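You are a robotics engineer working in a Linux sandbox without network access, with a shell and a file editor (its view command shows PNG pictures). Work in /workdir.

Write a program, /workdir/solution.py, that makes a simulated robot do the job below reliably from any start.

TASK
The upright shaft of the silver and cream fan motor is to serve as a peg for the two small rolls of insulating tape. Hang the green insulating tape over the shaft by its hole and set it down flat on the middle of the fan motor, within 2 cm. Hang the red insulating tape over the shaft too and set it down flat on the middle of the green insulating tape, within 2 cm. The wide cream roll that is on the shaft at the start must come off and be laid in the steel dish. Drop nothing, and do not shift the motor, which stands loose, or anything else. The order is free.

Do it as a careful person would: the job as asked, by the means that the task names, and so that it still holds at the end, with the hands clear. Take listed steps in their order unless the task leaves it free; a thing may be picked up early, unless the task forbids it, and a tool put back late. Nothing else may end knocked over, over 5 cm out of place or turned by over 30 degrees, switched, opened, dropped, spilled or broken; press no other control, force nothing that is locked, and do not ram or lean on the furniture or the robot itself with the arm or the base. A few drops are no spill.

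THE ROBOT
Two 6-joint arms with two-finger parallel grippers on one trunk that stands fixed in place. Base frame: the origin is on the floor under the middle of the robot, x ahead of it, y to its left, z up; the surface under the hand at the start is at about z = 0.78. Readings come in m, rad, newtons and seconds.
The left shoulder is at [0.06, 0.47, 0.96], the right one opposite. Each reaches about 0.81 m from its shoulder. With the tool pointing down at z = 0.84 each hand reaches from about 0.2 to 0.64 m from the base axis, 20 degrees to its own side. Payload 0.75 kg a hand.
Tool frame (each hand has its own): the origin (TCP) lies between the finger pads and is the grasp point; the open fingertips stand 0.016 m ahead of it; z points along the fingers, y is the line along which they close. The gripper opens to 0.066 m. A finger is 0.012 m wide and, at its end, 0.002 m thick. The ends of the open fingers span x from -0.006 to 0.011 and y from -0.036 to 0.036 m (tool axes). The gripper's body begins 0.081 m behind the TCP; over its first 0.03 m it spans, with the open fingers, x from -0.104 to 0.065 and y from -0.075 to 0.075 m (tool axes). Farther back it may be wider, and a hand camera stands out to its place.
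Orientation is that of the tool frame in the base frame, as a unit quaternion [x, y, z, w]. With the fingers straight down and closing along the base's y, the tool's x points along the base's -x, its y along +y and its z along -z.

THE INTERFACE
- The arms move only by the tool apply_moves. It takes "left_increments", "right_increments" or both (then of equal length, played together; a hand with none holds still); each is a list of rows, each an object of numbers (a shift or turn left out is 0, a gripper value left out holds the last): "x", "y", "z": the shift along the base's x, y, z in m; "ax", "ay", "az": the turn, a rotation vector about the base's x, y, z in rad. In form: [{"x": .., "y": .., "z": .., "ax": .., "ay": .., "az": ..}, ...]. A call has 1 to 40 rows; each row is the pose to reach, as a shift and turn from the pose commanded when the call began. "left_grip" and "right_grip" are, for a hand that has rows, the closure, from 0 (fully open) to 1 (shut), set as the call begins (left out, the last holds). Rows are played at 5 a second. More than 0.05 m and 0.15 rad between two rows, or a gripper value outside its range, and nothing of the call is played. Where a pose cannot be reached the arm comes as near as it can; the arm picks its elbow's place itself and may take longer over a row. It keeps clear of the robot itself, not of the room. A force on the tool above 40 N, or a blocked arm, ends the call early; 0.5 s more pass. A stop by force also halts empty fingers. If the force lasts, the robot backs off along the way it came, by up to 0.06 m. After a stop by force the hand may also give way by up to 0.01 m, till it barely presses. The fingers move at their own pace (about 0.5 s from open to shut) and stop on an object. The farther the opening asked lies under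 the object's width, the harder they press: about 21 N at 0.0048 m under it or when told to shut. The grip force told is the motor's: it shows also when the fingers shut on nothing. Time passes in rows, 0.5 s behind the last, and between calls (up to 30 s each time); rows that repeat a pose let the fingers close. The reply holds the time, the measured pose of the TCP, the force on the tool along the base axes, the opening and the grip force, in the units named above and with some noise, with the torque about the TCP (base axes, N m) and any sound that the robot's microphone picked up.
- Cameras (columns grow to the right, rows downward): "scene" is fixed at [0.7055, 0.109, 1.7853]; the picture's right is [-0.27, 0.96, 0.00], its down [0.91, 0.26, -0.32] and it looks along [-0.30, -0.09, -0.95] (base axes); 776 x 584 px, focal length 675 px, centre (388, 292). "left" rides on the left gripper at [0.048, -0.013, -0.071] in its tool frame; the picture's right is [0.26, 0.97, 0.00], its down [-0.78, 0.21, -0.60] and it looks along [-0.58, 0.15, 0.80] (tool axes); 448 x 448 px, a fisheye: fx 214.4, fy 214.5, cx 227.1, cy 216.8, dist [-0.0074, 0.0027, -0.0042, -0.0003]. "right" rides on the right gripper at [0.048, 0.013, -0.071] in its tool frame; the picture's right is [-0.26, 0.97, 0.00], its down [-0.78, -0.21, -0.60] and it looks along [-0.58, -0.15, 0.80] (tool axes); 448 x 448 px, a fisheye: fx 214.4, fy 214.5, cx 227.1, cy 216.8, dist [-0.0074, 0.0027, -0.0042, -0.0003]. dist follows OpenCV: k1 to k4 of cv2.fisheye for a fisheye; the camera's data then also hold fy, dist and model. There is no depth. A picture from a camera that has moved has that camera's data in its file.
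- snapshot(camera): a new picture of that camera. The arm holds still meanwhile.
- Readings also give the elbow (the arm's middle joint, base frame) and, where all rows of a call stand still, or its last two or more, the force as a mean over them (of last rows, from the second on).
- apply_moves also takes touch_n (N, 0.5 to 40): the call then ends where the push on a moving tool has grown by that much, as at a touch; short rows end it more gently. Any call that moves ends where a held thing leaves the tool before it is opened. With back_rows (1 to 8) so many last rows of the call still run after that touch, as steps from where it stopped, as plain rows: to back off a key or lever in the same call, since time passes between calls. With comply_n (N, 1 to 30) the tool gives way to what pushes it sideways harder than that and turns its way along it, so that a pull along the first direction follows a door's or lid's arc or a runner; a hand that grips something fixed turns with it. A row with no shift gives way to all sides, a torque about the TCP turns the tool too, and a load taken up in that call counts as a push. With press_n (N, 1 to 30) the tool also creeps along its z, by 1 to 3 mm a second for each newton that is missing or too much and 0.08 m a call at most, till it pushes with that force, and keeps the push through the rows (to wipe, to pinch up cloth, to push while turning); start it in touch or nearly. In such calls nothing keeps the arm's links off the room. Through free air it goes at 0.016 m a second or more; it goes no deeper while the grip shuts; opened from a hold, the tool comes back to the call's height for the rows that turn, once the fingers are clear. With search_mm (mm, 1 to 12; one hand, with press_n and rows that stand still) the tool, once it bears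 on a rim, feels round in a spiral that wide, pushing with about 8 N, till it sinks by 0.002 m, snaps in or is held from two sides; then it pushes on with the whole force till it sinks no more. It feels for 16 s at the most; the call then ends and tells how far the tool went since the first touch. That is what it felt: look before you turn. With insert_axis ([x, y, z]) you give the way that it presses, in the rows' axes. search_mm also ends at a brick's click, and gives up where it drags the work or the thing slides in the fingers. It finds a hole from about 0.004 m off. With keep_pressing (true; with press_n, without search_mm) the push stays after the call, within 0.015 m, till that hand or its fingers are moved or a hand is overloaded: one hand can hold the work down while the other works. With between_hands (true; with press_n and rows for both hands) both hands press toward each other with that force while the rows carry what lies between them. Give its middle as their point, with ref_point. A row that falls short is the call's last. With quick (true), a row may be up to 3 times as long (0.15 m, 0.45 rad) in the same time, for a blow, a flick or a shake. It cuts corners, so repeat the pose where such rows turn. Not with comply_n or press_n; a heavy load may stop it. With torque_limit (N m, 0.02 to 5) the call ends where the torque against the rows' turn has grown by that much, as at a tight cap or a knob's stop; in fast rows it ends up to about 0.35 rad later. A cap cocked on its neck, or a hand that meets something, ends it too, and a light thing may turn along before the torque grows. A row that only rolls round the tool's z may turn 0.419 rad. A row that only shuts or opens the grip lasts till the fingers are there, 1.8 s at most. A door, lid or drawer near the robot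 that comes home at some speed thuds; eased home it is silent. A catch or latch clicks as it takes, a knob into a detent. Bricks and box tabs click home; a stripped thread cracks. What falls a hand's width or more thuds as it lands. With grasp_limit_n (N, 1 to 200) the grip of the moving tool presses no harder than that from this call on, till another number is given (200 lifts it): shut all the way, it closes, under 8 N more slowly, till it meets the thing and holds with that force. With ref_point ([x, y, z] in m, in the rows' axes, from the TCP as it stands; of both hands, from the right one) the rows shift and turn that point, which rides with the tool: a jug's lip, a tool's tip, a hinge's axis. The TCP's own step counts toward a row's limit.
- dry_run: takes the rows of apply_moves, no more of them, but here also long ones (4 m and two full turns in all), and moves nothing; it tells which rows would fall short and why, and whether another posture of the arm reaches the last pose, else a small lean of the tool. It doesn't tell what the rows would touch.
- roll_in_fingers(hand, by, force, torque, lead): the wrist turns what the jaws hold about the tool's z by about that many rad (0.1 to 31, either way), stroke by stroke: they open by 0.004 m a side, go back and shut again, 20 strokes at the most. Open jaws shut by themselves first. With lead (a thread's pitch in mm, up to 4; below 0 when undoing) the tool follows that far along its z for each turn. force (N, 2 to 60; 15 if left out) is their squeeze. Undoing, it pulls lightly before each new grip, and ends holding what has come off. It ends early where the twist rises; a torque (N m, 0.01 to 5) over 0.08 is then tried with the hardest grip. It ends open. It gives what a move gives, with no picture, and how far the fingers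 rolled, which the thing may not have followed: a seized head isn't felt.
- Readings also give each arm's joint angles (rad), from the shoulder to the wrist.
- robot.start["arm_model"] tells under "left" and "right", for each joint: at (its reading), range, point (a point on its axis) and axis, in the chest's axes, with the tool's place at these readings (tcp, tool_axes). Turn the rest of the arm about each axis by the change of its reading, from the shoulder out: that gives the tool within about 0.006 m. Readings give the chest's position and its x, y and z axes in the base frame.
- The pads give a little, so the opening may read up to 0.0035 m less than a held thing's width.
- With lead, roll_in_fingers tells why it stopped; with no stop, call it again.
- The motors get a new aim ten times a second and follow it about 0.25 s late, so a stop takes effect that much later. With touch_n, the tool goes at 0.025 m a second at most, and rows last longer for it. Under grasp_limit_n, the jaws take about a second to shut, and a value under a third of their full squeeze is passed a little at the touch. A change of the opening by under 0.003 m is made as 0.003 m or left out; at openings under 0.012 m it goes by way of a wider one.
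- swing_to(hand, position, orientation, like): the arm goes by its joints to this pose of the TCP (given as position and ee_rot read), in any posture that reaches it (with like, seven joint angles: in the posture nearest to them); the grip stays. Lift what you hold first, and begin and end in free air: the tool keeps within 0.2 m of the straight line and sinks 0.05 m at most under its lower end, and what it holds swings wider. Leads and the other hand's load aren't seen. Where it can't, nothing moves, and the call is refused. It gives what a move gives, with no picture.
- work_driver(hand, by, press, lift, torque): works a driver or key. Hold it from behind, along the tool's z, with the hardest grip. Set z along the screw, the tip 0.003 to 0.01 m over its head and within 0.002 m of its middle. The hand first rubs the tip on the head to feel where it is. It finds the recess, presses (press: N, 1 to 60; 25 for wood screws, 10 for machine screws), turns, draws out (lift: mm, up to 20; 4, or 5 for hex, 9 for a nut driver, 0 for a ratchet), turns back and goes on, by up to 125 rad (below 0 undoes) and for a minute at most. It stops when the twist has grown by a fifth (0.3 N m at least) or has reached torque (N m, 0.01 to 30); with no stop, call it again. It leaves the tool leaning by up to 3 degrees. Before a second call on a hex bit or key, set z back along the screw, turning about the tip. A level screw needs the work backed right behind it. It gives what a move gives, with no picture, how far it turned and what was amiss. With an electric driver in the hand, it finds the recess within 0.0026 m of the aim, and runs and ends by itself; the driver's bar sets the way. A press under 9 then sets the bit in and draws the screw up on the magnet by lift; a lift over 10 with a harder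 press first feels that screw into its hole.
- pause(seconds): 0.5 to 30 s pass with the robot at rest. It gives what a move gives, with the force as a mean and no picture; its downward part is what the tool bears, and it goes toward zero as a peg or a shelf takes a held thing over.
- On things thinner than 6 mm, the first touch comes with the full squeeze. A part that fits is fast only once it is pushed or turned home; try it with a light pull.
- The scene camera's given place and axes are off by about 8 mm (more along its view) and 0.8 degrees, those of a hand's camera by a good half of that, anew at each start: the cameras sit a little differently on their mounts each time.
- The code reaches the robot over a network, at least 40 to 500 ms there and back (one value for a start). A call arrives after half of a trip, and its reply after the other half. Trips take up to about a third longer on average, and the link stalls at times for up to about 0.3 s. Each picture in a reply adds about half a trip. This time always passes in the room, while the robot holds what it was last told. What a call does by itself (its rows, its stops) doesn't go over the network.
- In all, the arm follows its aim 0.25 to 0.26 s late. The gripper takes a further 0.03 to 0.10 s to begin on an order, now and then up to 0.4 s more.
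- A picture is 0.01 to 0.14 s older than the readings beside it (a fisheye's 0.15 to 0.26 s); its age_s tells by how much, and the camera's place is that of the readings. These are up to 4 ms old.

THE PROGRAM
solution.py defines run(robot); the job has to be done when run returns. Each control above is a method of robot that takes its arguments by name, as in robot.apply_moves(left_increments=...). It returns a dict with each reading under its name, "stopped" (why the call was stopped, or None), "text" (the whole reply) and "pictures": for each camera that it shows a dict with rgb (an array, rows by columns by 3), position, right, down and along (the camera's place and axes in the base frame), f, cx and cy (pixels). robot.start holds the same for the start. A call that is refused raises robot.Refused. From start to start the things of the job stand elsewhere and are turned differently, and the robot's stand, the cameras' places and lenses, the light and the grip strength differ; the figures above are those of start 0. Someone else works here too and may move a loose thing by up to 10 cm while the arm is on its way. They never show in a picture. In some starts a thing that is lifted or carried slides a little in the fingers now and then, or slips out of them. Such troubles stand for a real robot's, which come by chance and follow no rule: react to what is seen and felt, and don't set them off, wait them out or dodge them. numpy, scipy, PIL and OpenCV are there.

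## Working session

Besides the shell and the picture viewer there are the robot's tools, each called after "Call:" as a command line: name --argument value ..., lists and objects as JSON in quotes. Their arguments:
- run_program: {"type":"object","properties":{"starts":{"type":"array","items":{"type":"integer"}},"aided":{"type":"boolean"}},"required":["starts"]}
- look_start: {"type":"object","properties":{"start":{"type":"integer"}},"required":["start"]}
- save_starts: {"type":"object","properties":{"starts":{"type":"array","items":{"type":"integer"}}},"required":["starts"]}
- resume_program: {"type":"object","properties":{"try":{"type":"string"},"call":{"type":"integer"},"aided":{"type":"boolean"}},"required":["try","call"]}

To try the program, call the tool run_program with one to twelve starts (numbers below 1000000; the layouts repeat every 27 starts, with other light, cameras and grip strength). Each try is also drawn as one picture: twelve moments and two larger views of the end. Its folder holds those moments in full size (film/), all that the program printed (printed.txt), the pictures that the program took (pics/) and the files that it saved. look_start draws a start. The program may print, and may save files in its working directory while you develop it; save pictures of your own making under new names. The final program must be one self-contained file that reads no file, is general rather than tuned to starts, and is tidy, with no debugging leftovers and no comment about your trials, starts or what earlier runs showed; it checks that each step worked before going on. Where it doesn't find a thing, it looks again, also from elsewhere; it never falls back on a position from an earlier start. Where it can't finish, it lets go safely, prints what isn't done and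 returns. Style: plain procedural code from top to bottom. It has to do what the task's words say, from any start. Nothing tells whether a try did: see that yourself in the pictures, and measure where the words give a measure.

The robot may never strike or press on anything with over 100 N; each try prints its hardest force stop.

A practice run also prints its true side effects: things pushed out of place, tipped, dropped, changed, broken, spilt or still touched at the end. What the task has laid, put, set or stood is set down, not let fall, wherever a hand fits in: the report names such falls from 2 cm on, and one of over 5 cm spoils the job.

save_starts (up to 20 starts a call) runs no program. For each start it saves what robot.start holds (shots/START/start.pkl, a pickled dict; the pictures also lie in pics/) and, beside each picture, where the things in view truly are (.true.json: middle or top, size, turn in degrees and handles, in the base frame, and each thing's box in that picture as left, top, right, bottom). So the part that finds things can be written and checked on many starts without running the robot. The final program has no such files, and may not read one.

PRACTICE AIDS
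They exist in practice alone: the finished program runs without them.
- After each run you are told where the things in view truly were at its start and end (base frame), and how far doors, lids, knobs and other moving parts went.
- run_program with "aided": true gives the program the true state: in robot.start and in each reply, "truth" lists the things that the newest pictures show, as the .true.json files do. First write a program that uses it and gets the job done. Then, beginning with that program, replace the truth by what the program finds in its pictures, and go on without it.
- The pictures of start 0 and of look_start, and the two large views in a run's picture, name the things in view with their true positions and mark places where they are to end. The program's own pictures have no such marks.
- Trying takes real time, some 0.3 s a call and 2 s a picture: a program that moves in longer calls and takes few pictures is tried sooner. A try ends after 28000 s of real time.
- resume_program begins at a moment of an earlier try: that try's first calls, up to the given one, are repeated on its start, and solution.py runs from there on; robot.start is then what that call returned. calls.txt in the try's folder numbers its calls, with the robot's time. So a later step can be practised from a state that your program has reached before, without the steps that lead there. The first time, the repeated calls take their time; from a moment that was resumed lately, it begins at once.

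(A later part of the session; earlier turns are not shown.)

View /tmp/m0.png

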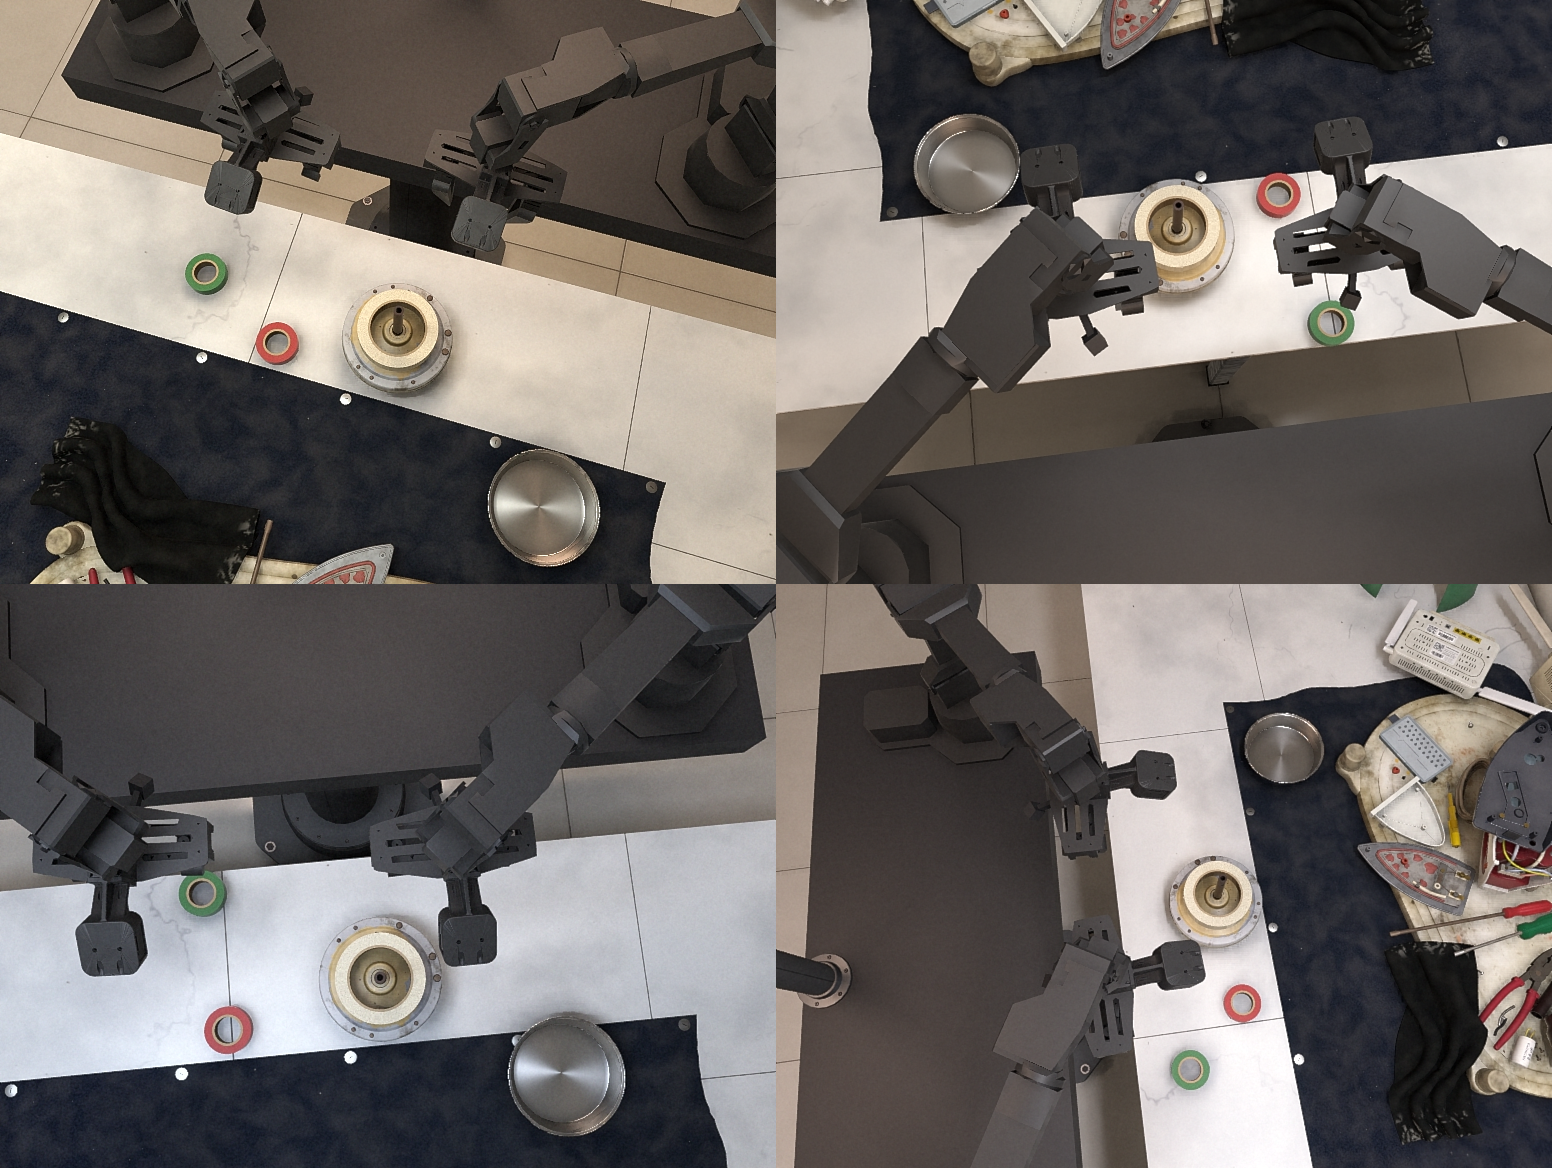

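View /tmp/m1.png

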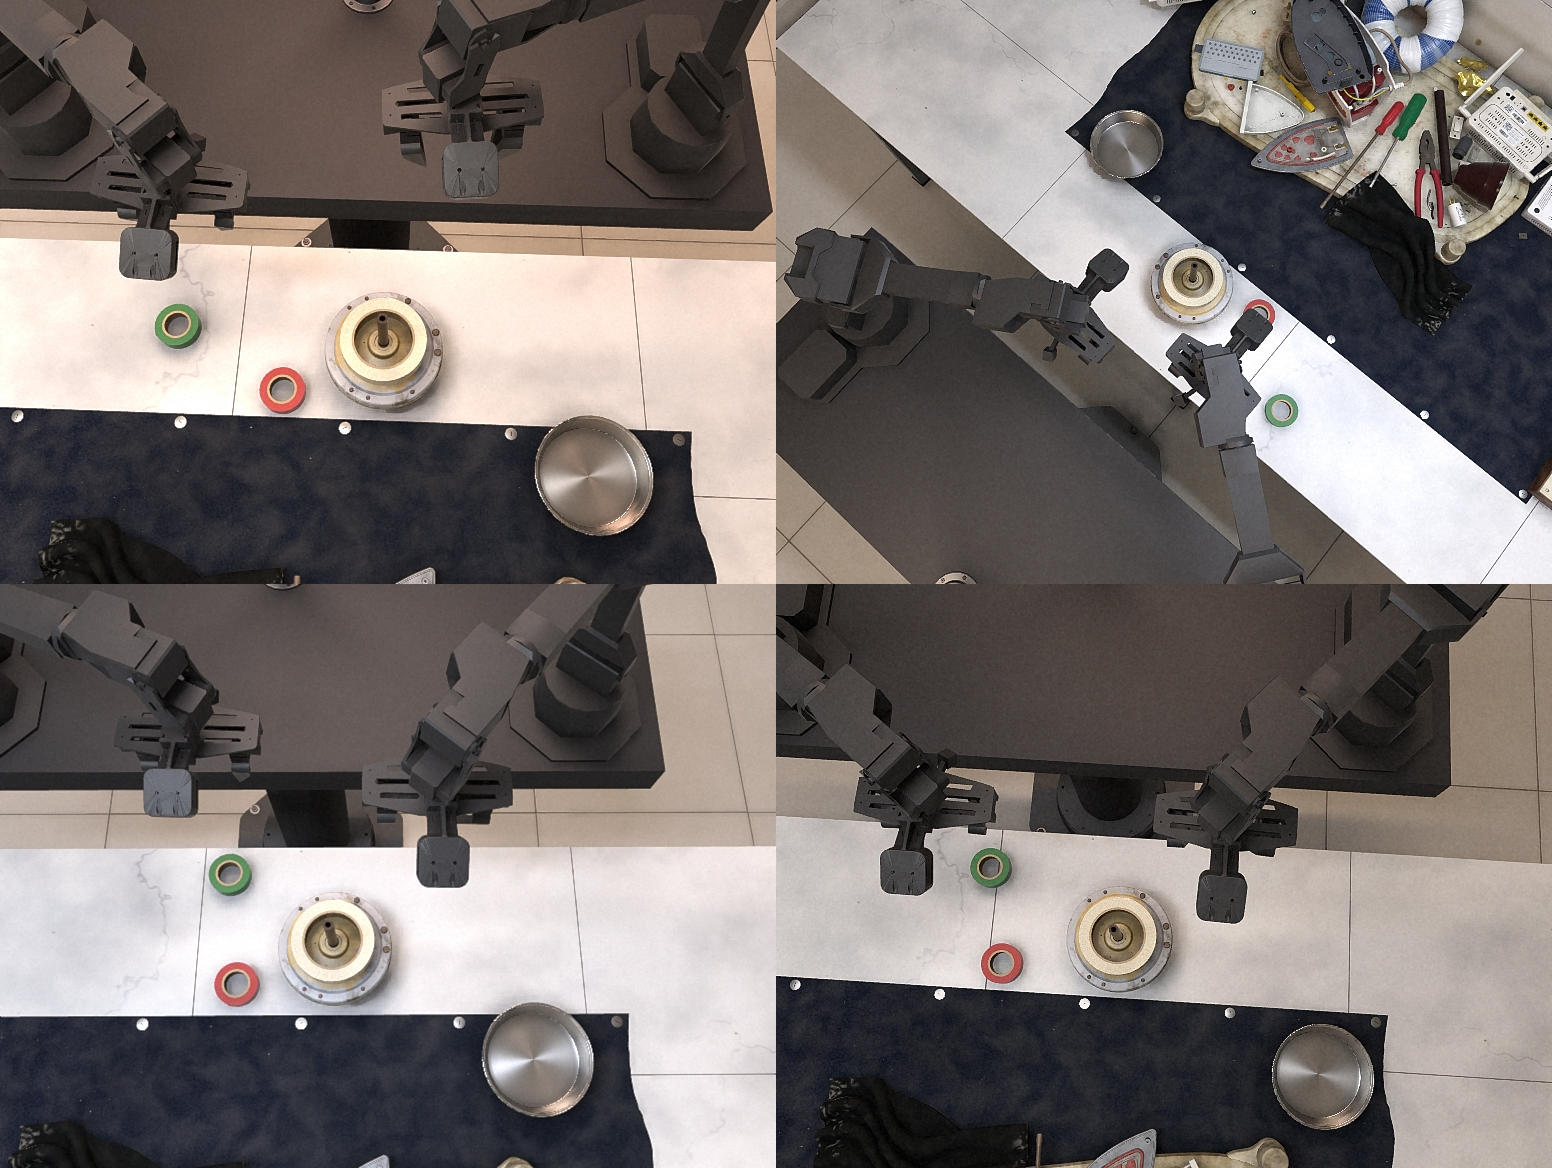

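View /tmp/m2.png

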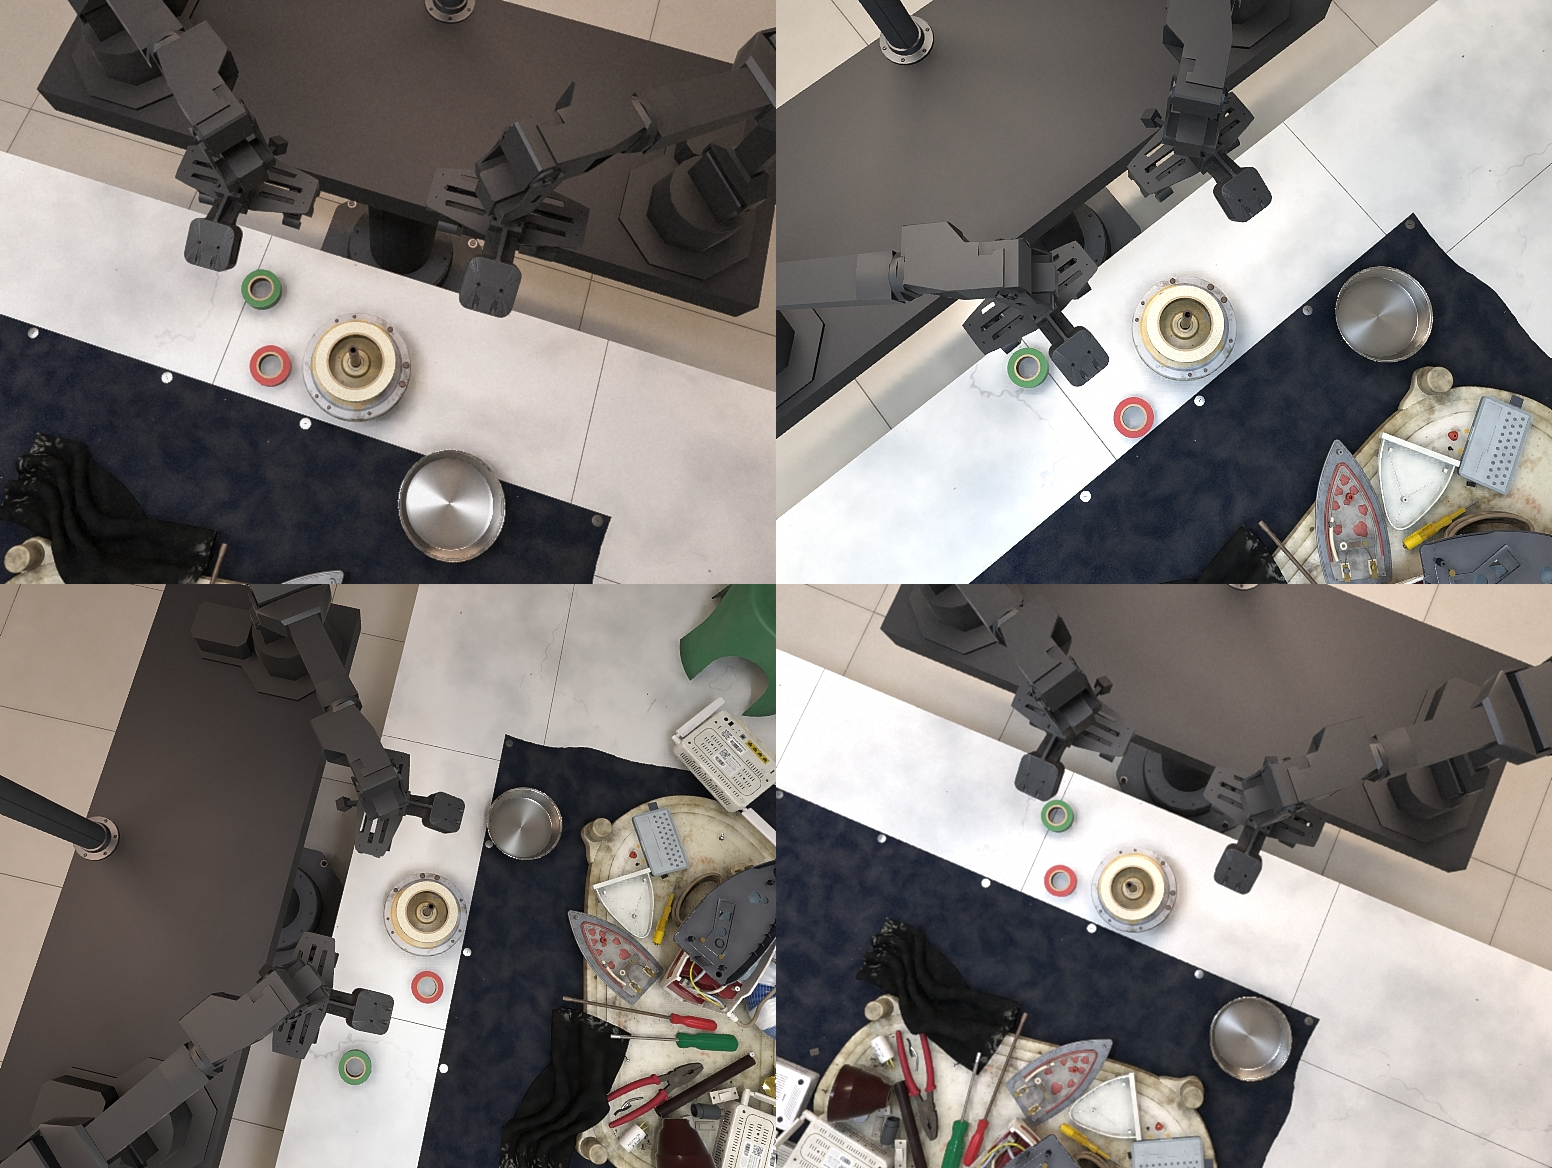

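```bash
cd /workdir; python3 -c "
import cv2,numpy as np,json
out=[]
for i in [0,2,4,15,19,12]:
    im=cv2.imread(f'shots/{i}/pics/000_scene.png')
    t=json.load(open(f'shots/{i}/pics/000_scene.true.json'))
    b=[o for o in t['things'] if o['name']=='ceiling fan motor'][0]['box']
    cx,cy=(b[0]+b[2])//2,(b[1]+b[3])//2
    out.append(cv2.resize(im[cy-80:cy+80,cx-80:cx+80],(480,480),interpolation=cv2.INTER_CUBIC))
cv2.imwrite('/tmp/a.png',np.vstack([np.hstack(out[:3]),np.hstack(out[3:])]))
out=[]
for i in [0,1,3]:
    out.append(np.vstack([cv2.imread(f'shots/{i}/pics/000_{c}.png') for c in ['left','right']]))
cv2.imwrite('/tmp/b.png',np.hstack(out))
"
python3 -c "
import json,pickle
for i in range(20,27):
    t=json.load(open(f'shots/{i}/pics/000_scene.true.json'))
    print(i,[(o['name'][:6],o.get('centre',o.get('top'))) for o in t['things']])
for i in range(27):
    s=pickle.load(open(f'shots/{i}/start.pkl','rb'))
    p=s['pictures']['left'];q=s['pictures']['right']
    print(i,p['rgb'].shape,p['f'],p['cx'],p['cy'],p.get('dist'),p.get('model'),q['f'],s['left_finger_gap'],s['left_ee_rot'])
"
```

```text
20 [('maskin', [0.5, 0.1, 0.864]), ('screw ', [0.64, 0.37, 0.796]), ('insula', [0.445, -0.117, 0.789]), ('ceilin', [0.5, 0.1, 0.821]), ('insula', [0.535, -0.061, 0.789]), ('fan mo', [0.5, 0.1, 0.911])]
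21 [('maskin', [0.45, 0.1, 0.864]), ('screw ', [0.588, 0.4, 0.796]), ('insula', [0.383, -0.186, 0.789]), ('ceilin', [0.45, 0.1, 0.821]), ('insula', [0.488, -0.051, 0.789]), ('fan mo', [0.45, 0.1, 0.911]), ('steel ', [0.588, 0.4, 0.803])]
22 [('maskin', [0.45, 0.1, 0.864]), ('screw ', [0.601, 0.406, 0.796]), ('insula', [0.362, -0.125, 0.789]), ('ceilin', [0.45, 0.1, 0.821]), ('insula', [0.472, -0.103, 0.789]), ('fan mo', [0.45, 0.1, 0.911]), ('steel ', [0.601, 0.406, 0.803])]
23 [('maskin', [0.5, 0.0, 0.864]), ('screw ', [0.66, 0.226, 0.796]), ('insula', [0.399, -0.232, 0.789]), ('ceilin', [0.5, 0.0, 0.821]), ('insula', [0.529, -0.206, 0.789]), ('fan mo', [0.5, 0.0, 0.911]), ('steel ', [0.66, 0.226, 0.803])]
24 [('maskin', [0.4, 0.05, 0.864]), ('screw ', [0.55, 0.358, 0.796]), ('insula', [0.377, -0.273, 0.789]), ('ceilin', [0.4, 0.05, 0.821]), ('insula', [0.423, -0.163, 0.789]), ('fan mo', [0.4, 0.05, 0.911])]
25 [('maskin', [0.5, 0.1, 0.864]), ('screw ', [0.668, 0.324, 0.796]), ('insula', [0.441, -0.127, 0.789]), ('ceilin', [0.5, 0.1, 0.821]), ('insula', [0.542, -0.047, 0.789]), ('fan mo', [0.5, 0.1, 0.911])]
26 [('maskin', [0.5, 0.05, 0.864]), ('screw ', [0.655, 0.327, 0.796]), ('insula', [0.388, -0.161, 0.789]), ('ceilin', [0.5, 0.05, 0.821]), ('insula', [0.551, -0.099, 0.789]), ('fan mo', [0.5, 0.05, 0.911])]
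0 (448, 448, 3) 214.4 227.1 216.8 [-0.0074  0.0027 -0.0042 -0.0003] fisheye 214.4 0.066 [0.0, 1.0, 0.004, -0.004]
1 (448, 448, 3) 214.4 227.1 216.8 [-0.0074  0.0027 -0.0042 -0.0003] fisheye 214.4 0.0661 [0.0, 1.0, 0.004, -0.004]
2 (448, 448, 3) 214.4 227.1 216.8 [-0.0074  0.0027 -0.0042 -0.0003] fisheye 214.4 0.066 [0.0, 1.0, 0.005, -0.004]
3 (448, 448, 3) 214.4 227.1 216.8 [-0.0074  0.0027 -0.0042 -0.0003] fisheye 214.4 0.066 [0.0, 1.0, 0.005, -0.003]
4 (448, 448, 3) 214.4 227.1 216.8 [-0.0074  0.0027 -0.0042 -0.0003] fisheye 214.4 0.066 [0.0, 1.0, 0.004, -0.003]
5 (448, 448, 3) 214.4 227.1 216.8 [-0.0074  0.0027 -0.0042 -0.0003] fisheye 214.4 0.066 [0.001, 1.0, 0.006, -0.003]
6 (448, 448, 3) 214.4 227.1 216.8 [-0.0074  0.0027 -0.0042 -0.0003] fisheye 214.4 0.066 [0.001, 1.0, 0.003, -0.004]
7 (448, 448, 3) 214.4 227.1 216.8 [-0.0074  0.0027 -0.0042 -0.0003] fisheye 214.4 0.0661 [0.0, 1.0, 0.003, -0.005]
8 (448, 448, 3) 214.4 227.1 216.8 [-0.0074  0.0027 -0.0042 -0.0003] fisheye 214.4 0.0659 [0.0, 1.0, 0.004, -0.003]
9 (448, 448, 3) 214.4 227.1 216.8 [-0.0074  0.0027 -0.0042 -0.0003] fisheye 214.4 0.066 [0.0, 1.0, 0.005, -0.004]
10 (448, 448, 3) 214.4 227.1 216.8 [-0.0074  0.0027 -0.0042 -0.0003] fisheye 214.4 0.0659 [0.0, 1.0, 0.006, -0.004]
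11 (448, 448, 3) 214.4 227.1 216.8 [-0.0074  0.0027 -0.0042 -0.0003] fisheye 214.4 0.0661 [0.001, 1.0, 0.005, -0.003]
12 (448, 448, 3) 214.4 227.1 216.8 [-0.0074  0.0027 -0.0042 -0.0003] fisheye 214.4 0.0659 [0.0, 1.0, 0.006, -0.003]
13 (448, 448, 3) 214.4 227.1 216.8 [-0.0074  0.0027 -0.0042 -0.0003] fisheye 214.4 0.066 [0.001, 1.0, 0.005, -0.003]
14 (448, 448, 3) 214.4 227.1 216.8 [-0.0074  0.0027 -0.0042 -0.0003] fisheye 214.4 0.066 [0.0, 1.0, 0.006, -0.005]
15 (448, 448, 3) 214.4 227.1 216.8 [-0.0074  0.0027 -0.0042 -0.0003] fisheye 214.4 0.066 [0.0, 1.0, 0.005, -0.004]
16 (448, 448, 3) 214.4 227.1 216.8 [-0.0074  0.0027 -0.0042 -0.0003] fisheye 214.4 0.0661 [0.001, 1.0, 0.005, -0.002]
17 (448, 448, 3) 214.4 227.1 216.8 [-0.0074  0.0027 -0.0042 -0.0003] fisheye 214.4 0.0659 [0.001, 1.0, 0.005, -0.004]
18 (448, 448, 3) 214.4 227.1 216.8 [-0.0074  0.0027 -0.0042 -0.0003] fisheye 214.4 0.0661 [0.001, 1.0, 0.004, -0.003]
19 (448, 448, 3) 214.4 227.1 216.8 [-0.0074  0.0027 -0.0042 -0.0003] fisheye 214.4 0.066 [0.001, 1.0, 0.005, -0.004]
20 (448, 448, 3) 214.4 227.1 216.8 [-0.0074  0.0027 -0.0042 -0.0003] fisheye 214.4 0.066 [0.001, 1.0, 0.003, -0.004]
21 (448, 448, 3) 214.4 227.1 216.8 [-0.0074  0.0027 -0.0042 -0.0003] fisheye 214.4 0.066 [0.001, 1.0, 0.004, -0.004]
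22 (448, 448, 3) 214.4 227.1 216.8 [-0.0074  0.0027 -0.0042 -0.0003] fisheye 214.4 0.066 [0.001, 1.0, 0.003, -0.005]
23 (448, 448, 3) 214.4 227.1 216.8 [-0.0074  0.0027 -0.0042 -0.0003] fisheye 214.4 0.0659 [0.001, 1.0, 0.004, -0.004]
24 (448, 448, 3) 214.4 227.1 216.8 [-0.0074  0.0027 -0.0042 -0.0003] fisheye 214.4 0.0659 [0.0, 1.0, 0.005, -0.003]
25 (448, 448, 3) 214.4 227.1 216.8 [-0.0074  0.0027 -0.0042 -0.0003] fisheye 214.4 0.0661 [0.0, 1.0, 0.005, -0.004]
26 (448, 448, 3) 214.4 227.1 216.8 [-0.0074  0.0027 -0.0042 -0.0003] fisheye 214.4 0.0659 [0.0, 1.0, 0.004, -0.003]
```

View /tmp/a.png

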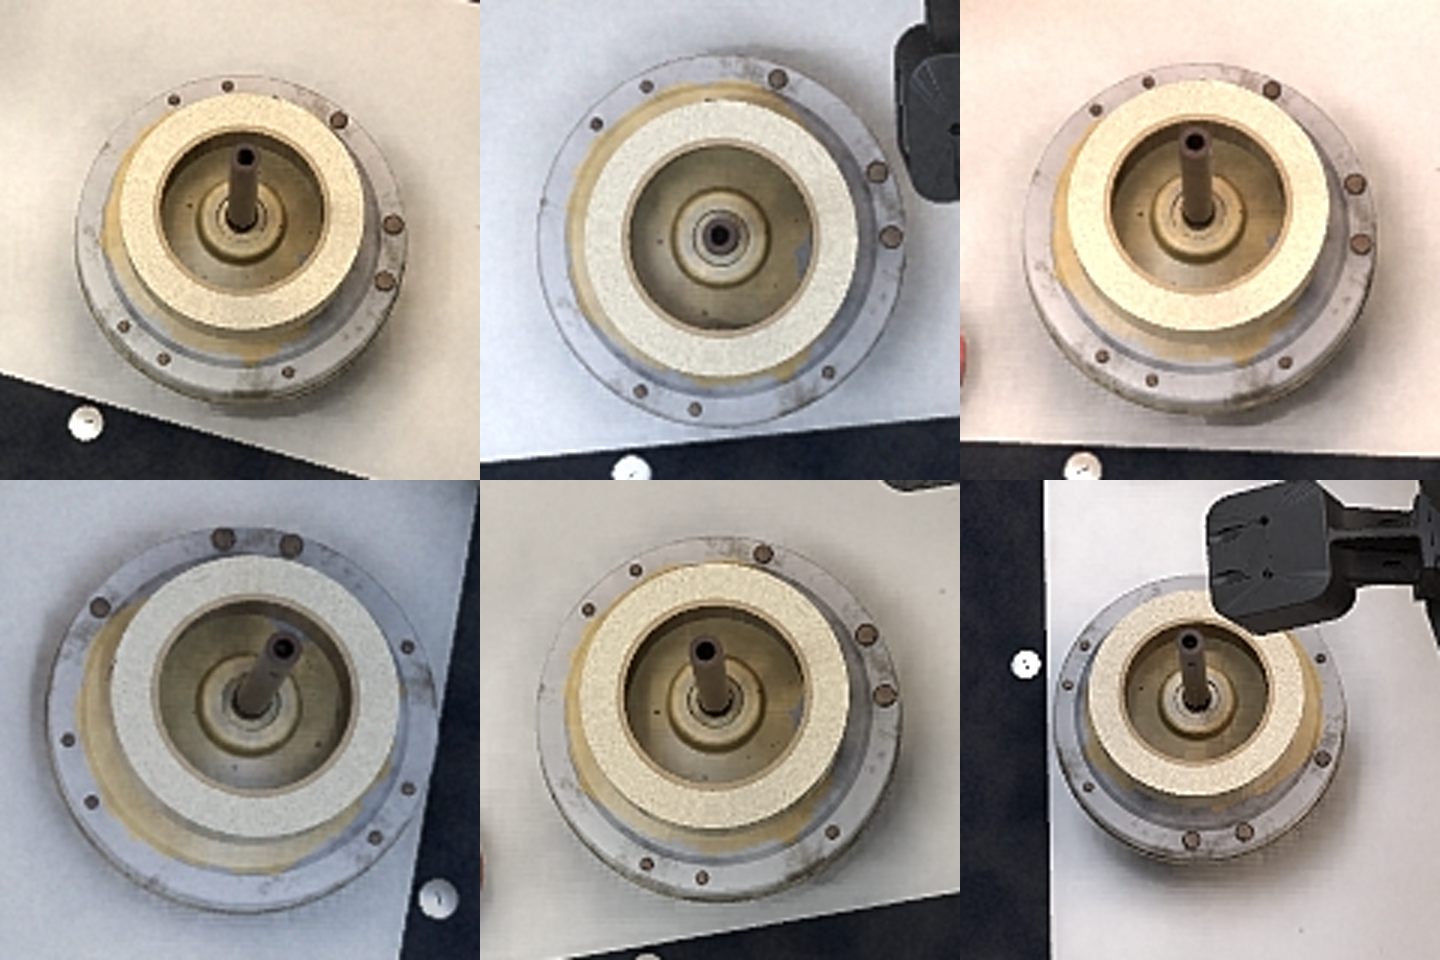

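View /tmp/b.png

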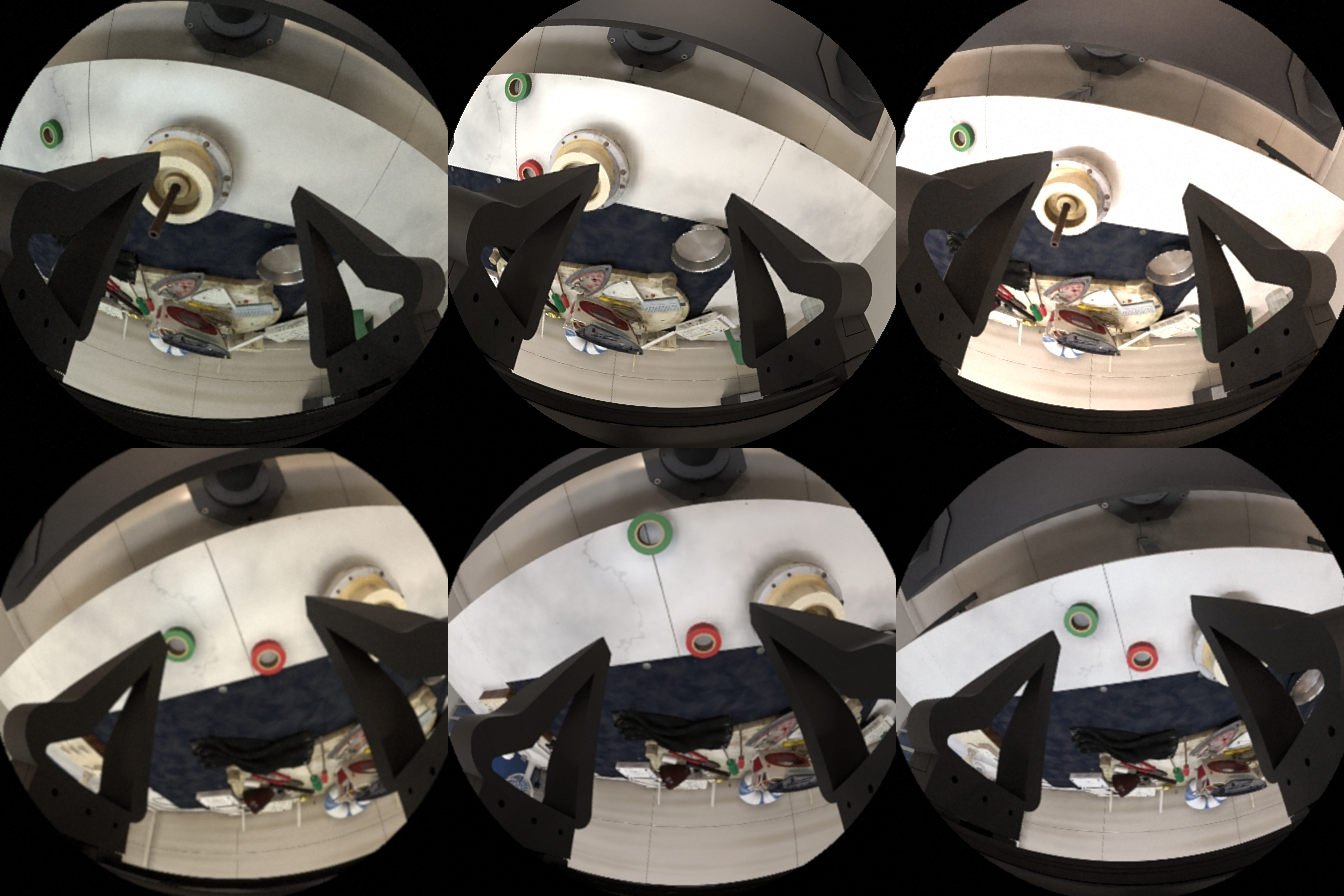

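```bash
mkdir -p /workdir/dev; cd /workdir; cat > dev/common.py <<'EOF'
import numpy as np, cv2, json, pickle
from scipy.spatial.transform import Rotation as Rot
def axes(p): return np.array([p['right'],p['down'],p['along']],float).T
def proj_cam(p,X):
    X=np.asarray(X,float)
    if p.get('model')=='fisheye':
        r=np.hypot(X[...,0],X[...,1]); th=np.arctan2(r,X[...,2]); k=p['dist']; t2=th*th
        d=th*(1+t2*(k[0]+t2*(k[1]+t2*(k[2]+t2*k[3]))))/np.maximum(r,1e-12)
        return np.stack([p['cx']+p['f']*d*X[...,0],p['cy']+p['fy']*d*X[...,1]],-1)
    return np.stack([p['cx']+p['f']*X[...,0]/X[...,2],p['cy']+p['f']*X[...,1]/X[...,2]],-1)
def proj(p,X): return proj_cam(p,(np.asarray(X,float)-p['position'])@axes(p))
def ray_cam(p,uv):
    uv=np.asarray(uv,float)
    x=(uv[...,0]-p['cx'])/p['f']; y=(uv[...,1]-p['cy'])/p.get('fy',p['f'])
    if p.get('model')=='fisheye':
        d=np.hypot(x,y); th=d.copy(); k=p['dist']
        for _ in range(6):
            t2=th*th; th=d/(1+t2*(k[0]+t2*(k[1]+t2*(k[2]+t2*k[3]))))
        s=np.sin(th)/np.maximum(d,1e-12)
        return np.stack([x*s,y*s,np.cos(th)],-1)
    v=np.stack([x,y,np.ones_like(x)],-1); return v/np.linalg.norm(v,axis=-1,keepdims=True)
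def ray(p,uv): return ray_cam(p,uv)@axes(p).T
def onz(p,uv,z):
    d=ray(p,uv); return p['position']+d*((z-p['position'][2])/d[...,2])[...,None]
def start(i): return pickle.load(open(f'/workdir/shots/{i}/start.pkl','rb'))
def truth(i,c='scene'): return json.load(open(f'/workdir/shots/{i}/pics/000_{c}.true.json'))['things']
EOF
cat > /tmp/t.py <<'EOF'
import sys; sys.path.insert(0,'/workdir/dev')
from common import *
for i in range(27):
    s=start(i); p=s['pictures']['scene']
    r=[]
    for o in truth(i):
        if 'box' in o and o['name'] in('insulating tape','masking tape','steel parts dish'):
            b=o['box']; r.append((onz(p,np.array([(b[0]+b[2])/2,(b[1]+b[3])/2]),o['centre'][2])-o['centre'])[:2]*1000)
    print(i,np.round(r).astype(int).tolist())
s=start(0);p=s['pictures']['scene']
print('plate',onz(p,np.array([[75,95.],[340,165],[620,250],[62,72],[500,195]]),0.91))
s=start(4);p=s['pictures']['scene']
print('plate',onz(p,np.array([[10,190.],[770,205],[400,195]]),0.912), onz(p,np.array([[10,237.],[770,262]]),0.78))
s=start(2);p=s['pictures']['scene']
print('plate',onz(p,np.array([[300,795-584.],[760,740-584]]),0.912), onz(p,np.array([[10,892-584.],[770,821-584]]),0.78))
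s=start(10);p=s['pictures']['scene']
print('plate',onz(p,np.array([[365,610-584.],[295,870-584]]),0.912))
EOF
python3 /tmp/t.py
cat > solution.py <<'EOF'
import numpy as np, pickle, os, time
from scipy.spatial.transform import Rotation as Rot

def run(robot):
    print(os.getcwd(), os.listdir('.'), [a for a in dir(robot) if not a.startswith('_')])
    r = robot.apply_moves(left_increments=[{'z':0.02},{'z':0.04}])
    print(r['text']); print(r.keys(), r['pictures'].keys())
    r = robot.snapshot(camera='left')
    print(r['text']); print(r.keys(), r['pictures'].keys())
    r = robot.dry_run(right_increments=[{'x':0.2},{'x':0.5},{'x':-0.2,'z':-0.15}])
    print(r['text']); print(r)
    r = robot.pause(seconds=0.5)
    print(r['text'])
    r = robot.apply_moves(left_increments=[{'z':0.0},{'z':0.0}], left_grip=0.5)
    print(r['text'])
    r = robot.swing_to(hand='right', position=[0.33,-0.25,1.0], orientation=[0,1,0,0])
    print(r['text'])
    for d in [0.001]*6+[-0.001]*8+[0.003]*4+[-0.003]*4:
        r = robot.apply_moves(right_increments=[{'y':d}])
        print(d, r['t'], r['right_position'], r['right_ee_rot'], r['right_wrist_force'], r['right_joint angles'])
    pickle.dump(1,open('x.pkl','wb'))
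EOF
```

```text
0 [[11, 4], [11, 1], [11, 2], [15, 11]]
1 [[2, -7], [2, -7], [2, -6]]
2 [[7, -1], [4, -6], [7, -7], [15, 7]]
3 [[-4, 3], [-6, 4], [-6, 4]]
4 [[-6, 0], [-9, -2], [-7, -2]]
5 [[-5, -13], [-2, -10], [2, -6]]
6 [[-7, -8], [-11, -9], [-7, -10], [-2, -2]]
7 [[3, -6], [3, -4], [2, -6], [10, -4]]
8 [[9, -14], [9, -16], [9, -16], [10, -12]]
9 [[-4, -1], [-6, -1], [-6, -2], [0, 3]]
10 [[-9, -6], [-12, 0], [-11, -5], [-7, -7]]
11 [[-28, 2], [-25, 5], [-28, 5]]
12 [[-11, 4], [-18, 2], [-14, 0]]
13 [[5, -4], [2, -3], [2, -5], [6, -4]]
14 [[-11, 5], [-11, 3], [-9, 4], [-9, 15]]
15 [[12, 10], [11, 9], [12, 9], [19, 19]]
16 [[-16, -2], [-14, -3], [-16, -2], [-16, -2]]
17 [[-6, 3], [-8, 3], [-8, 2], [0, 6]]
18 [[9, -15], [10, -12], [8, -13], [4, -16]]
19 [[6, -17], [8, -16], [7, -16], [6, -11]]
20 [[9, -8], [7, -12], [9, -12]]
21 [[15, 11], [17, 12], [17, 12], [19, 23]]
22 [[-12, 13], [-18, 15], [-17, 13], [-6, 14]]
23 [[12, -2], [14, 1], [12, 2], [10, 5]]
24 [[0, 3], [0, 6], [-1, 6]]
25 [[9, -22], [7, -22], [7, -23]]
26 [[1, 6], [1, 7], [0, 7]]
plate [[ 0.25204519 -0.51152444  0.91      ]
 [ 0.25670271 -0.09067722  0.91      ]
 [ 0.27779266  0.32440626  0.91      ]
 [ 0.2195269  -0.54768724  0.91      ]
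 [ 0.24045424  0.14445818  0.91      ]]
plate [[ 0.20640038 -0.46450082  0.912     ]
 [ 0.20199673  0.56847162  0.912     ]
 [ 0.19999582  0.06765724  0.912     ]] [[ 0.21645566 -0.52752812  0.78      ]
 [ 0.22745695  0.62956076  0.78      ]]
plate [[ 0.22010956 -0.02925723  0.912     ]
 [ 0.20617263  0.55823363  0.912     ]] [[ 0.28460848 -0.46184987  0.78      ]
 [ 0.28918436  0.62570431  0.78      ]]
plate [[0.20619979 0.53112818 0.912     ]
 [0.1980474  0.01147932 0.912     ]]
```

Call:
run_program --starts '[0]' --aided true

```text
start 0: the program ran to its end; ended at 28 s after 28 calls; force stops 0; side effects: none; picture: runs/003_start0/film.png
truly, at the start (base frame, m): masking tape middle [0.45, 0.05, 0.864], turned -90.0 degrees; screw dish top [0.621, 0.303, 0.796], turned 114.0 degrees; insulating tape middle [0.425, -0.264, 0.789], turned -132.0 degrees; ceiling fan motor middle [0.45, 0.05, 0.821], turned -90.0 degrees; insulating tape middle [0.5, -0.122, 0.789], turned -178.0 degrees; fan motor shaft middle [0.45, 0.05, 0.911], turned to -0.0 degrees (shut 0.0, open 360.0); steel parts dish middle [0.621, 0.303, 0.803], turned 114.0 degrees
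truly, at the end (base frame, m): masking tape middle [0.45, 0.05, 0.864], turned -90.0 degrees; screw dish top [0.621, 0.303, 0.796], turned 114.0 degrees; insulating tape middle [0.425, -0.264, 0.789], turned -132.0 degrees; ceiling fan motor middle [0.45, 0.05, 0.821], turned -90.0 degrees; insulating tape middle [0.5, -0.122, 0.789], turned -178.0 degrees; fan motor shaft middle [0.45, 0.05, 0.911], turned to -0.0 degrees (shut 0.0, open 360.0)
truly, parts that move: fan motor shaft turns from 0 (shut) to 360 (open) degrees: -0 at the start, -0 to -0 on the way, -0 at the end
8, 0.012, 0.0, 1.794, -0.002, 1.367, 0.688]
0.001 10.1 [0.3293, -0.2479, 0.9895] [0.0, 1.0, -0.01, -0.011] [6.4, 3.7, -1.0] [0.691, 0.012, 0.0, 1.794, -0.002, 1.365, 0.689]
0.001 11.1 [0.3284, -0.2469, 0.9896] [0.0, 1.0, -0.01, -0.011] [-0.6, -1.9, -3.9] [0.695, 0.012, 0.0, 1.794, -0.002, 1.365, 0.693]
0.001 12.0 [0.3282, -0.2464, 0.9897] [0.0, 1.0, -0.01, -0.011] [1.1, 0.2, -3.0] [0.696, 0.012, 0.0, 1.794, -0.002, 1.365, 0.695]
-0.001 13.0 [0.3283, -0.2464, 0.9899] [0.0, 1.0, -0.01, -0.01] [2.4, 2.6, -0.2] [0.696, 0.012, 0.0, 1.794, -0.002, 1.365, 0.695]
-0.001 14.0 [0.3284, -0.2463, 0.99] [0.0, 1.0, -0.009, -0.01] [3.6, 3.6, -0.6] [0.696, 0.01, 0.0, 1.794, -0.002, 1.363, 0.695]
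-0.001 15.0 [0.3287, -0.2467, 0.99] [0.0, 1.0, -0.009, -0.01] [4.0, 4.4, 0.1] [0.695, 0.01, 0.0, 1.794, -0.002, 1.363, 0.695]
-0.001 16.0 [0.3287, -0.2468, 0.9901] [0.0, 1.0, -0.009, -0.01] [8.2, 7.9, 1.8] [0.695, 0.01, 0.0, 1.794, -0.002, 1.363, 0.695]
-0.001 17.0 [0.3292, -0.2477, 0.9901] [0.0, 1.0, -0.009, -0.01] [7.9, 6.7, -0.4] [0.691, 0.01, 0.0, 1.794, -0.002, 1.363, 0.691]
-0.001 17.9 [0.33, -0.2487, 0.99] [0.0, 1.0, -0.009, -0.01] [8.2, 8.2, 3.7] [0.688, 0.01, 0.0, 1.796, -0.002, 1.363, 0.688]
-0.001 18.9 [0.3301, -0.2496, 0.9894] [0.001, 1.0, -0.009, -0.01] [10.9, 9.8, 1.9] [0.686, 0.009, 0.0, 1.798, -0.002, 1.363, 0.686]
-0.001 19.8 [0.3305, -0.2503, 0.9898] [0.001, 1.0, -0.009, -0.01] [10.0, 9.9, 1.9] [0.684, 0.009, 0.0, 1.798, -0.002, 1.363, 0.684]
0.003 20.8 [0.3304, -0.2504, 0.9898] [0.001, 1.0, -0.009, -0.01] [7.3, 4.7, -2.0] [0.684, 0.009, 0.0, 1.798, -0.002, 1.363, 0.684]
0.003 21.7 [0.3287, -0.2487, 0.9898] [0.0, 1.0, -0.009, -0.009] [0.3, -1.0, -3.7] [0.689, 0.009, 0.0, 1.798, -0.002, 1.363, 0.689]
0.003 22.7 [0.3284, -0.2466, 0.9909] [0.0, 1.0, -0.008, -0.008] [-4.0, -5.6, -5.3] [0.695, 0.009, 0.0, 1.794, -0.002, 1.363, 0.693]
0.003 23.8 [0.3287, -0.2434, 0.9943] [0.0, 1.0, -0.006, -0.005] [-8.3, -7.5, -4.5] [0.702, 0.009, 0.0, 1.782, -0.002, 1.367, 0.7]
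-0.003 24.8 [0.3291, -0.2434, 0.995] [0.0, 1.0, -0.006, -0.005] [-0.6, 1.1, 0.5] [0.702, 0.009, 0.0, 1.78, -0.002, 1.368, 0.7]
-0.003 25.8 [0.3297, -0.2453, 0.9942] [0.0, 1.0, -0.006, -0.006] [6.4, 5.7, 2.6] [0.696, 0.009, 0.0, 1.784, -0.002, 1.368, 0.695]
-0.003 26.8 [0.3304, -0.247, 0.9935] [0.0, 1.0, -0.007, -0.007] [6.2, 7.5, 2.0] [0.689, 0.007, 0.0, 1.785, -0.002, 1.368, 0.689]
-0.003 27.7 [0.3295, -0.2517, 0.9896] [0.0, 1.0, -0.011, -0.012] [9.9, 8.8, 3.1] [0.682, 0.007, 0.0, 1.799, -0.002, 1.368, 0.681]
```

```bash
cd /workdir; ls -R runs/003_start0 | head -60; cut -c1-400 runs/003_start0/printed.txt | grep -v -E 'chest|elbow|moment' | head -120; head -12 runs/003_start0/calls.txt
```

```text
runs/003_start0:
calls.txt
film
film.png
pics
printed.txt
solution.py
x.pkl

runs/003_start0/film:
00_0s.png
01_0s.png
02_6s.png
03_6s.png
04_12s.png
05_12s.png
06_18s.png
07_18s.png
08_24s.png
09_24s.png
10_28s.png
11_28s.png

runs/003_start0/pics:
000_left.json
000_left.png
000_right.json
000_right.png
000_scene.json
000_scene.png
002_left.json
002_left.png
/workdir/runs/003_start0 ['.link', 'solution.py', 'printed.txt', 'pics'] ['Refused', 'start']
t: 1.1
left_position: [0.329, 0.1304, 1.0841]
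left_ee_rot: [0.001, 1.0, 0.002, -0.001]
left_wrist_force: [-11.5, 14.6, -9.7]
left_finger_gap: 0.066
left_gripper_force: 0.0
left_joint angles: [0.901, 0.274, 0.0, 1.126, 0.0, 1.747, 0.899]
right_position: [0.3323, -0.1224, 1.0407]
right_ee_rot: [-0.001, 1.0, -0.003, -0.003]
right_wrist_force: [1.7, 3.6, 2.0]
right_finger_gap: 0.066
right_gripper_force: 0.1
right_joint angles: [0.906, 0.295, 0.0, 1.241, 0.002, 1.618, 0.904]
left joints allow a turn about the tool's z of: [3.84, -2.094]
taken
dict_keys(['stopped', 'text', 'taken', 'truth', 'pictures']) dict_keys(['left'])
right hand would fall short: row 1, 2, 3 (row 1: the arm is stretched; short by 0.066 m and 0.0 rad; another posture of the arm reaches the last pose)
{'stopped': None, 'text': 'right hand would fall short: row 1, 2, 3 (row 1: the arm is stretched; short by 0.066 m and 0.0 rad; another posture of the arm reaches the last pose)', 'right hand would fall short': 'row 1, 2, 3 (row 1: the arm is stretched; short by 0.066 m and 0.0 rad; another posture of the arm reaches the last pose)', 'truth': [{'name': 'masking tape', 'centre': [0.45, 0.05, 0.864]
t: 3.1
left_position: [0.3291, 0.13, 1.0856]
left_ee_rot: [0.001, 1.0, 0.001, -0.001]
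left_wrist_force: [-9.9, 13.4, -8.7]
left_mean force: [-10.19, 13.74, -9.37]
left_finger_gap: 0.066
left_gripper_force: 0.0
left_joint angles: [0.901, 0.276, 0.0, 1.117, 0.0, 1.752, 0.899]
right_position: [0.3324, -0.1224, 1.0406]
right_ee_rot: [-0.001, 1.0, -0.003, -0.003]
right_wrist_force: [1.2, 2.4, 2.1]
right_mean force: [1.9, 2.95, 2.06]
right_finger_gap: 0.066
right_gripper_force: 0.1
right_joint angles: [0.906, 0.295, 0.0, 1.241, 0.002, 1.618, 0.904]
t: 4.6
left_position: [0.3294, 0.1301, 1.0857]
left_ee_rot: [0.001, 1.0, 0.002, 0.0]
left_wrist_force: [-10.5, 13.7, -10.2]
left_mean force: [-10.48, 14.31, -9.43]
left_finger_gap: 0.033
left_gripper_force: 0.0
left_joint angles: [0.902, 0.276, 0.0, 1.117, -0.002, 1.752, 0.899]
right_position: [0.3325, -0.1225, 1.0406]
right_ee_rot: [-0.001, 1.0, -0.003, -0.003]
right_wrist_force: [1.7, 2.2, 2.6]
right_mean force: [1.71, 2.52, 1.83]
right_finger_gap: 0.066
right_gripper_force: 0.1
right_joint angles: [0.906, 0.295, 0.0, 1.241, 0.002, 1.618, 0.902]
left joints allow a turn about the tool's z of: [3.84, -2.094]
t: 6.2
left_position: [0.3294, 0.1299, 1.0859]
left_ee_rot: [0.001, 1.0, 0.002, 0.0]
left_wrist_force: [-9.5, 12.8, -9.0]
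left_finger_gap: 0.033
left_gripper_force: 0.0
left_joint angles: [0.902, 0.278, 0.0, 1.115, -0.002, 1.752, 0.899]
right_position: [0.3299, -0.2482, 0.9898]
right_ee_rot: [0.0, 1.0, -0.011, -0.011]
right_wrist_force: [10.1, 9.7, 2.4]
right_finger_gap: 0.066
right_gripper_force: 0.1
right_joint angles: [0.689, 0.014, 0.0, 1.791, -0.002, 1.368, 0.689]
0.001 7.1 [0.3298, -0.2486, 0.9896] [0.001, 1.0, -0.011, -0.011] [7.8, 6.6, 1.3] [0.688, 0.012, 0.0, 1.794, -0.002, 1.367, 0.688]
0.001 8.1 [0.3298, -0.2486, 0.9896] [0.001, 1.0, -0.011, -0.011] [6.2, 5.7, 0.5] [0.688, 0.012, 0.0, 1.794, -0.002, 1.367, 0.688]
0.001 9.1 [0.3297, -0.2486, 0.9897] [0.001, 1.0, -0.011, -0.011] [5.7, 4.5, -0.4] [0.688, 0.012, 0.0, 1.794, -0.002, 1.367, 0.688]
0.001 10.1 [0.3293, -0.2479, 0.9895] [0.0, 1.0, -0.01, -0.011] [6.4, 3.7, -1.0] [0.691, 0.012, 0.0, 1.794, -0.002, 1.365, 0.689]
0.001 11.1 [0.3284, -0.2469, 0.9896] [0.0, 1.0, -0.01, -0.011] [-0.6, -1.9, -3.9] [0.695, 0.012, 0.0, 1.794, -0.002, 1.365, 0.693]
0.001 12.0 [0.3282, -0.2464, 0.9897] [0.0, 1.0, -0.01, -0.011] [1.1, 0.2, -3.0] [0.696, 0.012, 0.0, 1.794, -0.002, 1.365, 0.695]
-0.001 13.0 [0.3283, -0.2464, 0.9899] [0.0, 1.0, -0.01, -0.01] [2.4, 2.6, -0.2] [0.696, 0.012, 0.0, 1.794, -0.002, 1.365, 0.695]
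-0.001 14.0 [0.3284, -0.2463, 0.99] [0.0, 1.0, -0.009, -0.01] [3.6, 3.6, -0.6] [0.696, 0.01, 0.0, 1.794, -0.002, 1.363, 0.695]
-0.001 15.0 [0.3287, -0.2467, 0.99] [0.0, 1.0, -0.009, -0.01] [4.0, 4.4, 0.1] [0.695, 0.01, 0.0, 1.794, -0.002, 1.363, 0.695]
-0.001 16.0 [0.3287, -0.2468, 0.9901] [0.0, 1.0, -0.009, -0.01] [8.2, 7.9, 1.8] [0.695, 0.01, 0.0, 1.794, -0.002, 1.363, 0.695]
-0.001 17.0 [0.3292, -0.2477, 0.9901] [0.0, 1.0, -0.009, -0.01] [7.9, 6.7, -0.4] [0.691, 0.01, 0.0, 1.794, -0.002, 1.363, 0.691]
-0.001 17.9 [0.33, -0.2487, 0.99] [0.0, 1.0, -0.009, -0.01] [8.2, 8.2, 3.7] [0.688, 0.01, 0.0, 1.796, -0.002, 1.363, 0.688]
-0.001 18.9 [0.3301, -0.2496, 0.9894] [0.001, 1.0, -0.009, -0.01] [10.9, 9.8, 1.9] [0.686, 0.009, 0.0, 1.798, -0.002, 1.363, 0.686]
-0.001 19.8 [0.3305, -0.2503, 0.9898] [0.001, 1.0, -0.009, -0.01] [10.0, 9.9, 1.9] [0.684, 0.009, 0.0, 1.798, -0.002, 1.363, 0.684]
0.003 20.8 [0.3304, -0.2504, 0.9898] [0.001, 1.0, -0.009, -0.01] [7.3, 4.7, -2.0] [0.684, 0.009, 0.0, 1.798, -0.002, 1.363, 0.684]
0.003 21.7 [0.3287, -0.2487, 0.9898] [0.0, 1.0, -0.009, -0.009] [0.3, -1.0, -3.7] [0.689, 0.009, 0.0, 1.798, -0.002, 1.363, 0.689]
0.003 22.7 [0.3284, -0.2466, 0.9909] [0.0, 1.0, -0.008, -0.008] [-4.0, -5.6, -5.3] [0.695, 0.009, 0.0, 1.794, -0.002, 1.363, 0.693]
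0.003 23.8 [0.3287, -0.2434, 0.9943] [0.0, 1.0, -0.006, -0.005] [-8.3, -7.5, -4.5] [0.702, 0.009, 0.0, 1.782, -0.002, 1.367, 0.7]
-0.003 24.8 [0.3291, -0.2434, 0.995] [0.0, 1.0, -0.006, -0.005] [-0.6, 1.1, 0.5] [0.702, 0.009, 0.0, 1.78, -0.002, 1.368, 0.7]
-0.003 25.8 [0.3297, -0.2453, 0.9942] [0.0, 1.0, -0.006, -0.006] [6.4, 5.7, 2.6] [0.696, 0.009, 0.0, 1.784, -0.002, 1.368, 0.695]
-0.003 26.8 [0.3304, -0.247, 0.9935] [0.0, 1.0, -0.007, -0.007] [6.2, 7.5, 2.0] [0.689, 0.007, 0.0, 1.785, -0.002, 1.368, 0.689]
-0.003 27.7 [0.3295, -0.2517, 0.9896] [0.0, 1.0, -0.011, -0.012] [9.9, 8.8, 3.1] [0.682, 0.007, 0.0, 1.799, -0.002, 1.368, 0.681]
1 1.1 s apply_moves
2 1.4 s snapshot
3 1.8 s dry_run
4 3.1 s pause
5 4.6 s apply_moves
6 6.2 s swing_to
7 7.1 s apply_moves
8 8.1 s apply_moves
9 9.1 s apply_moves
10 10.1 s apply_moves
11 11.1 s apply_moves
12 12.0 s apply_moves
```

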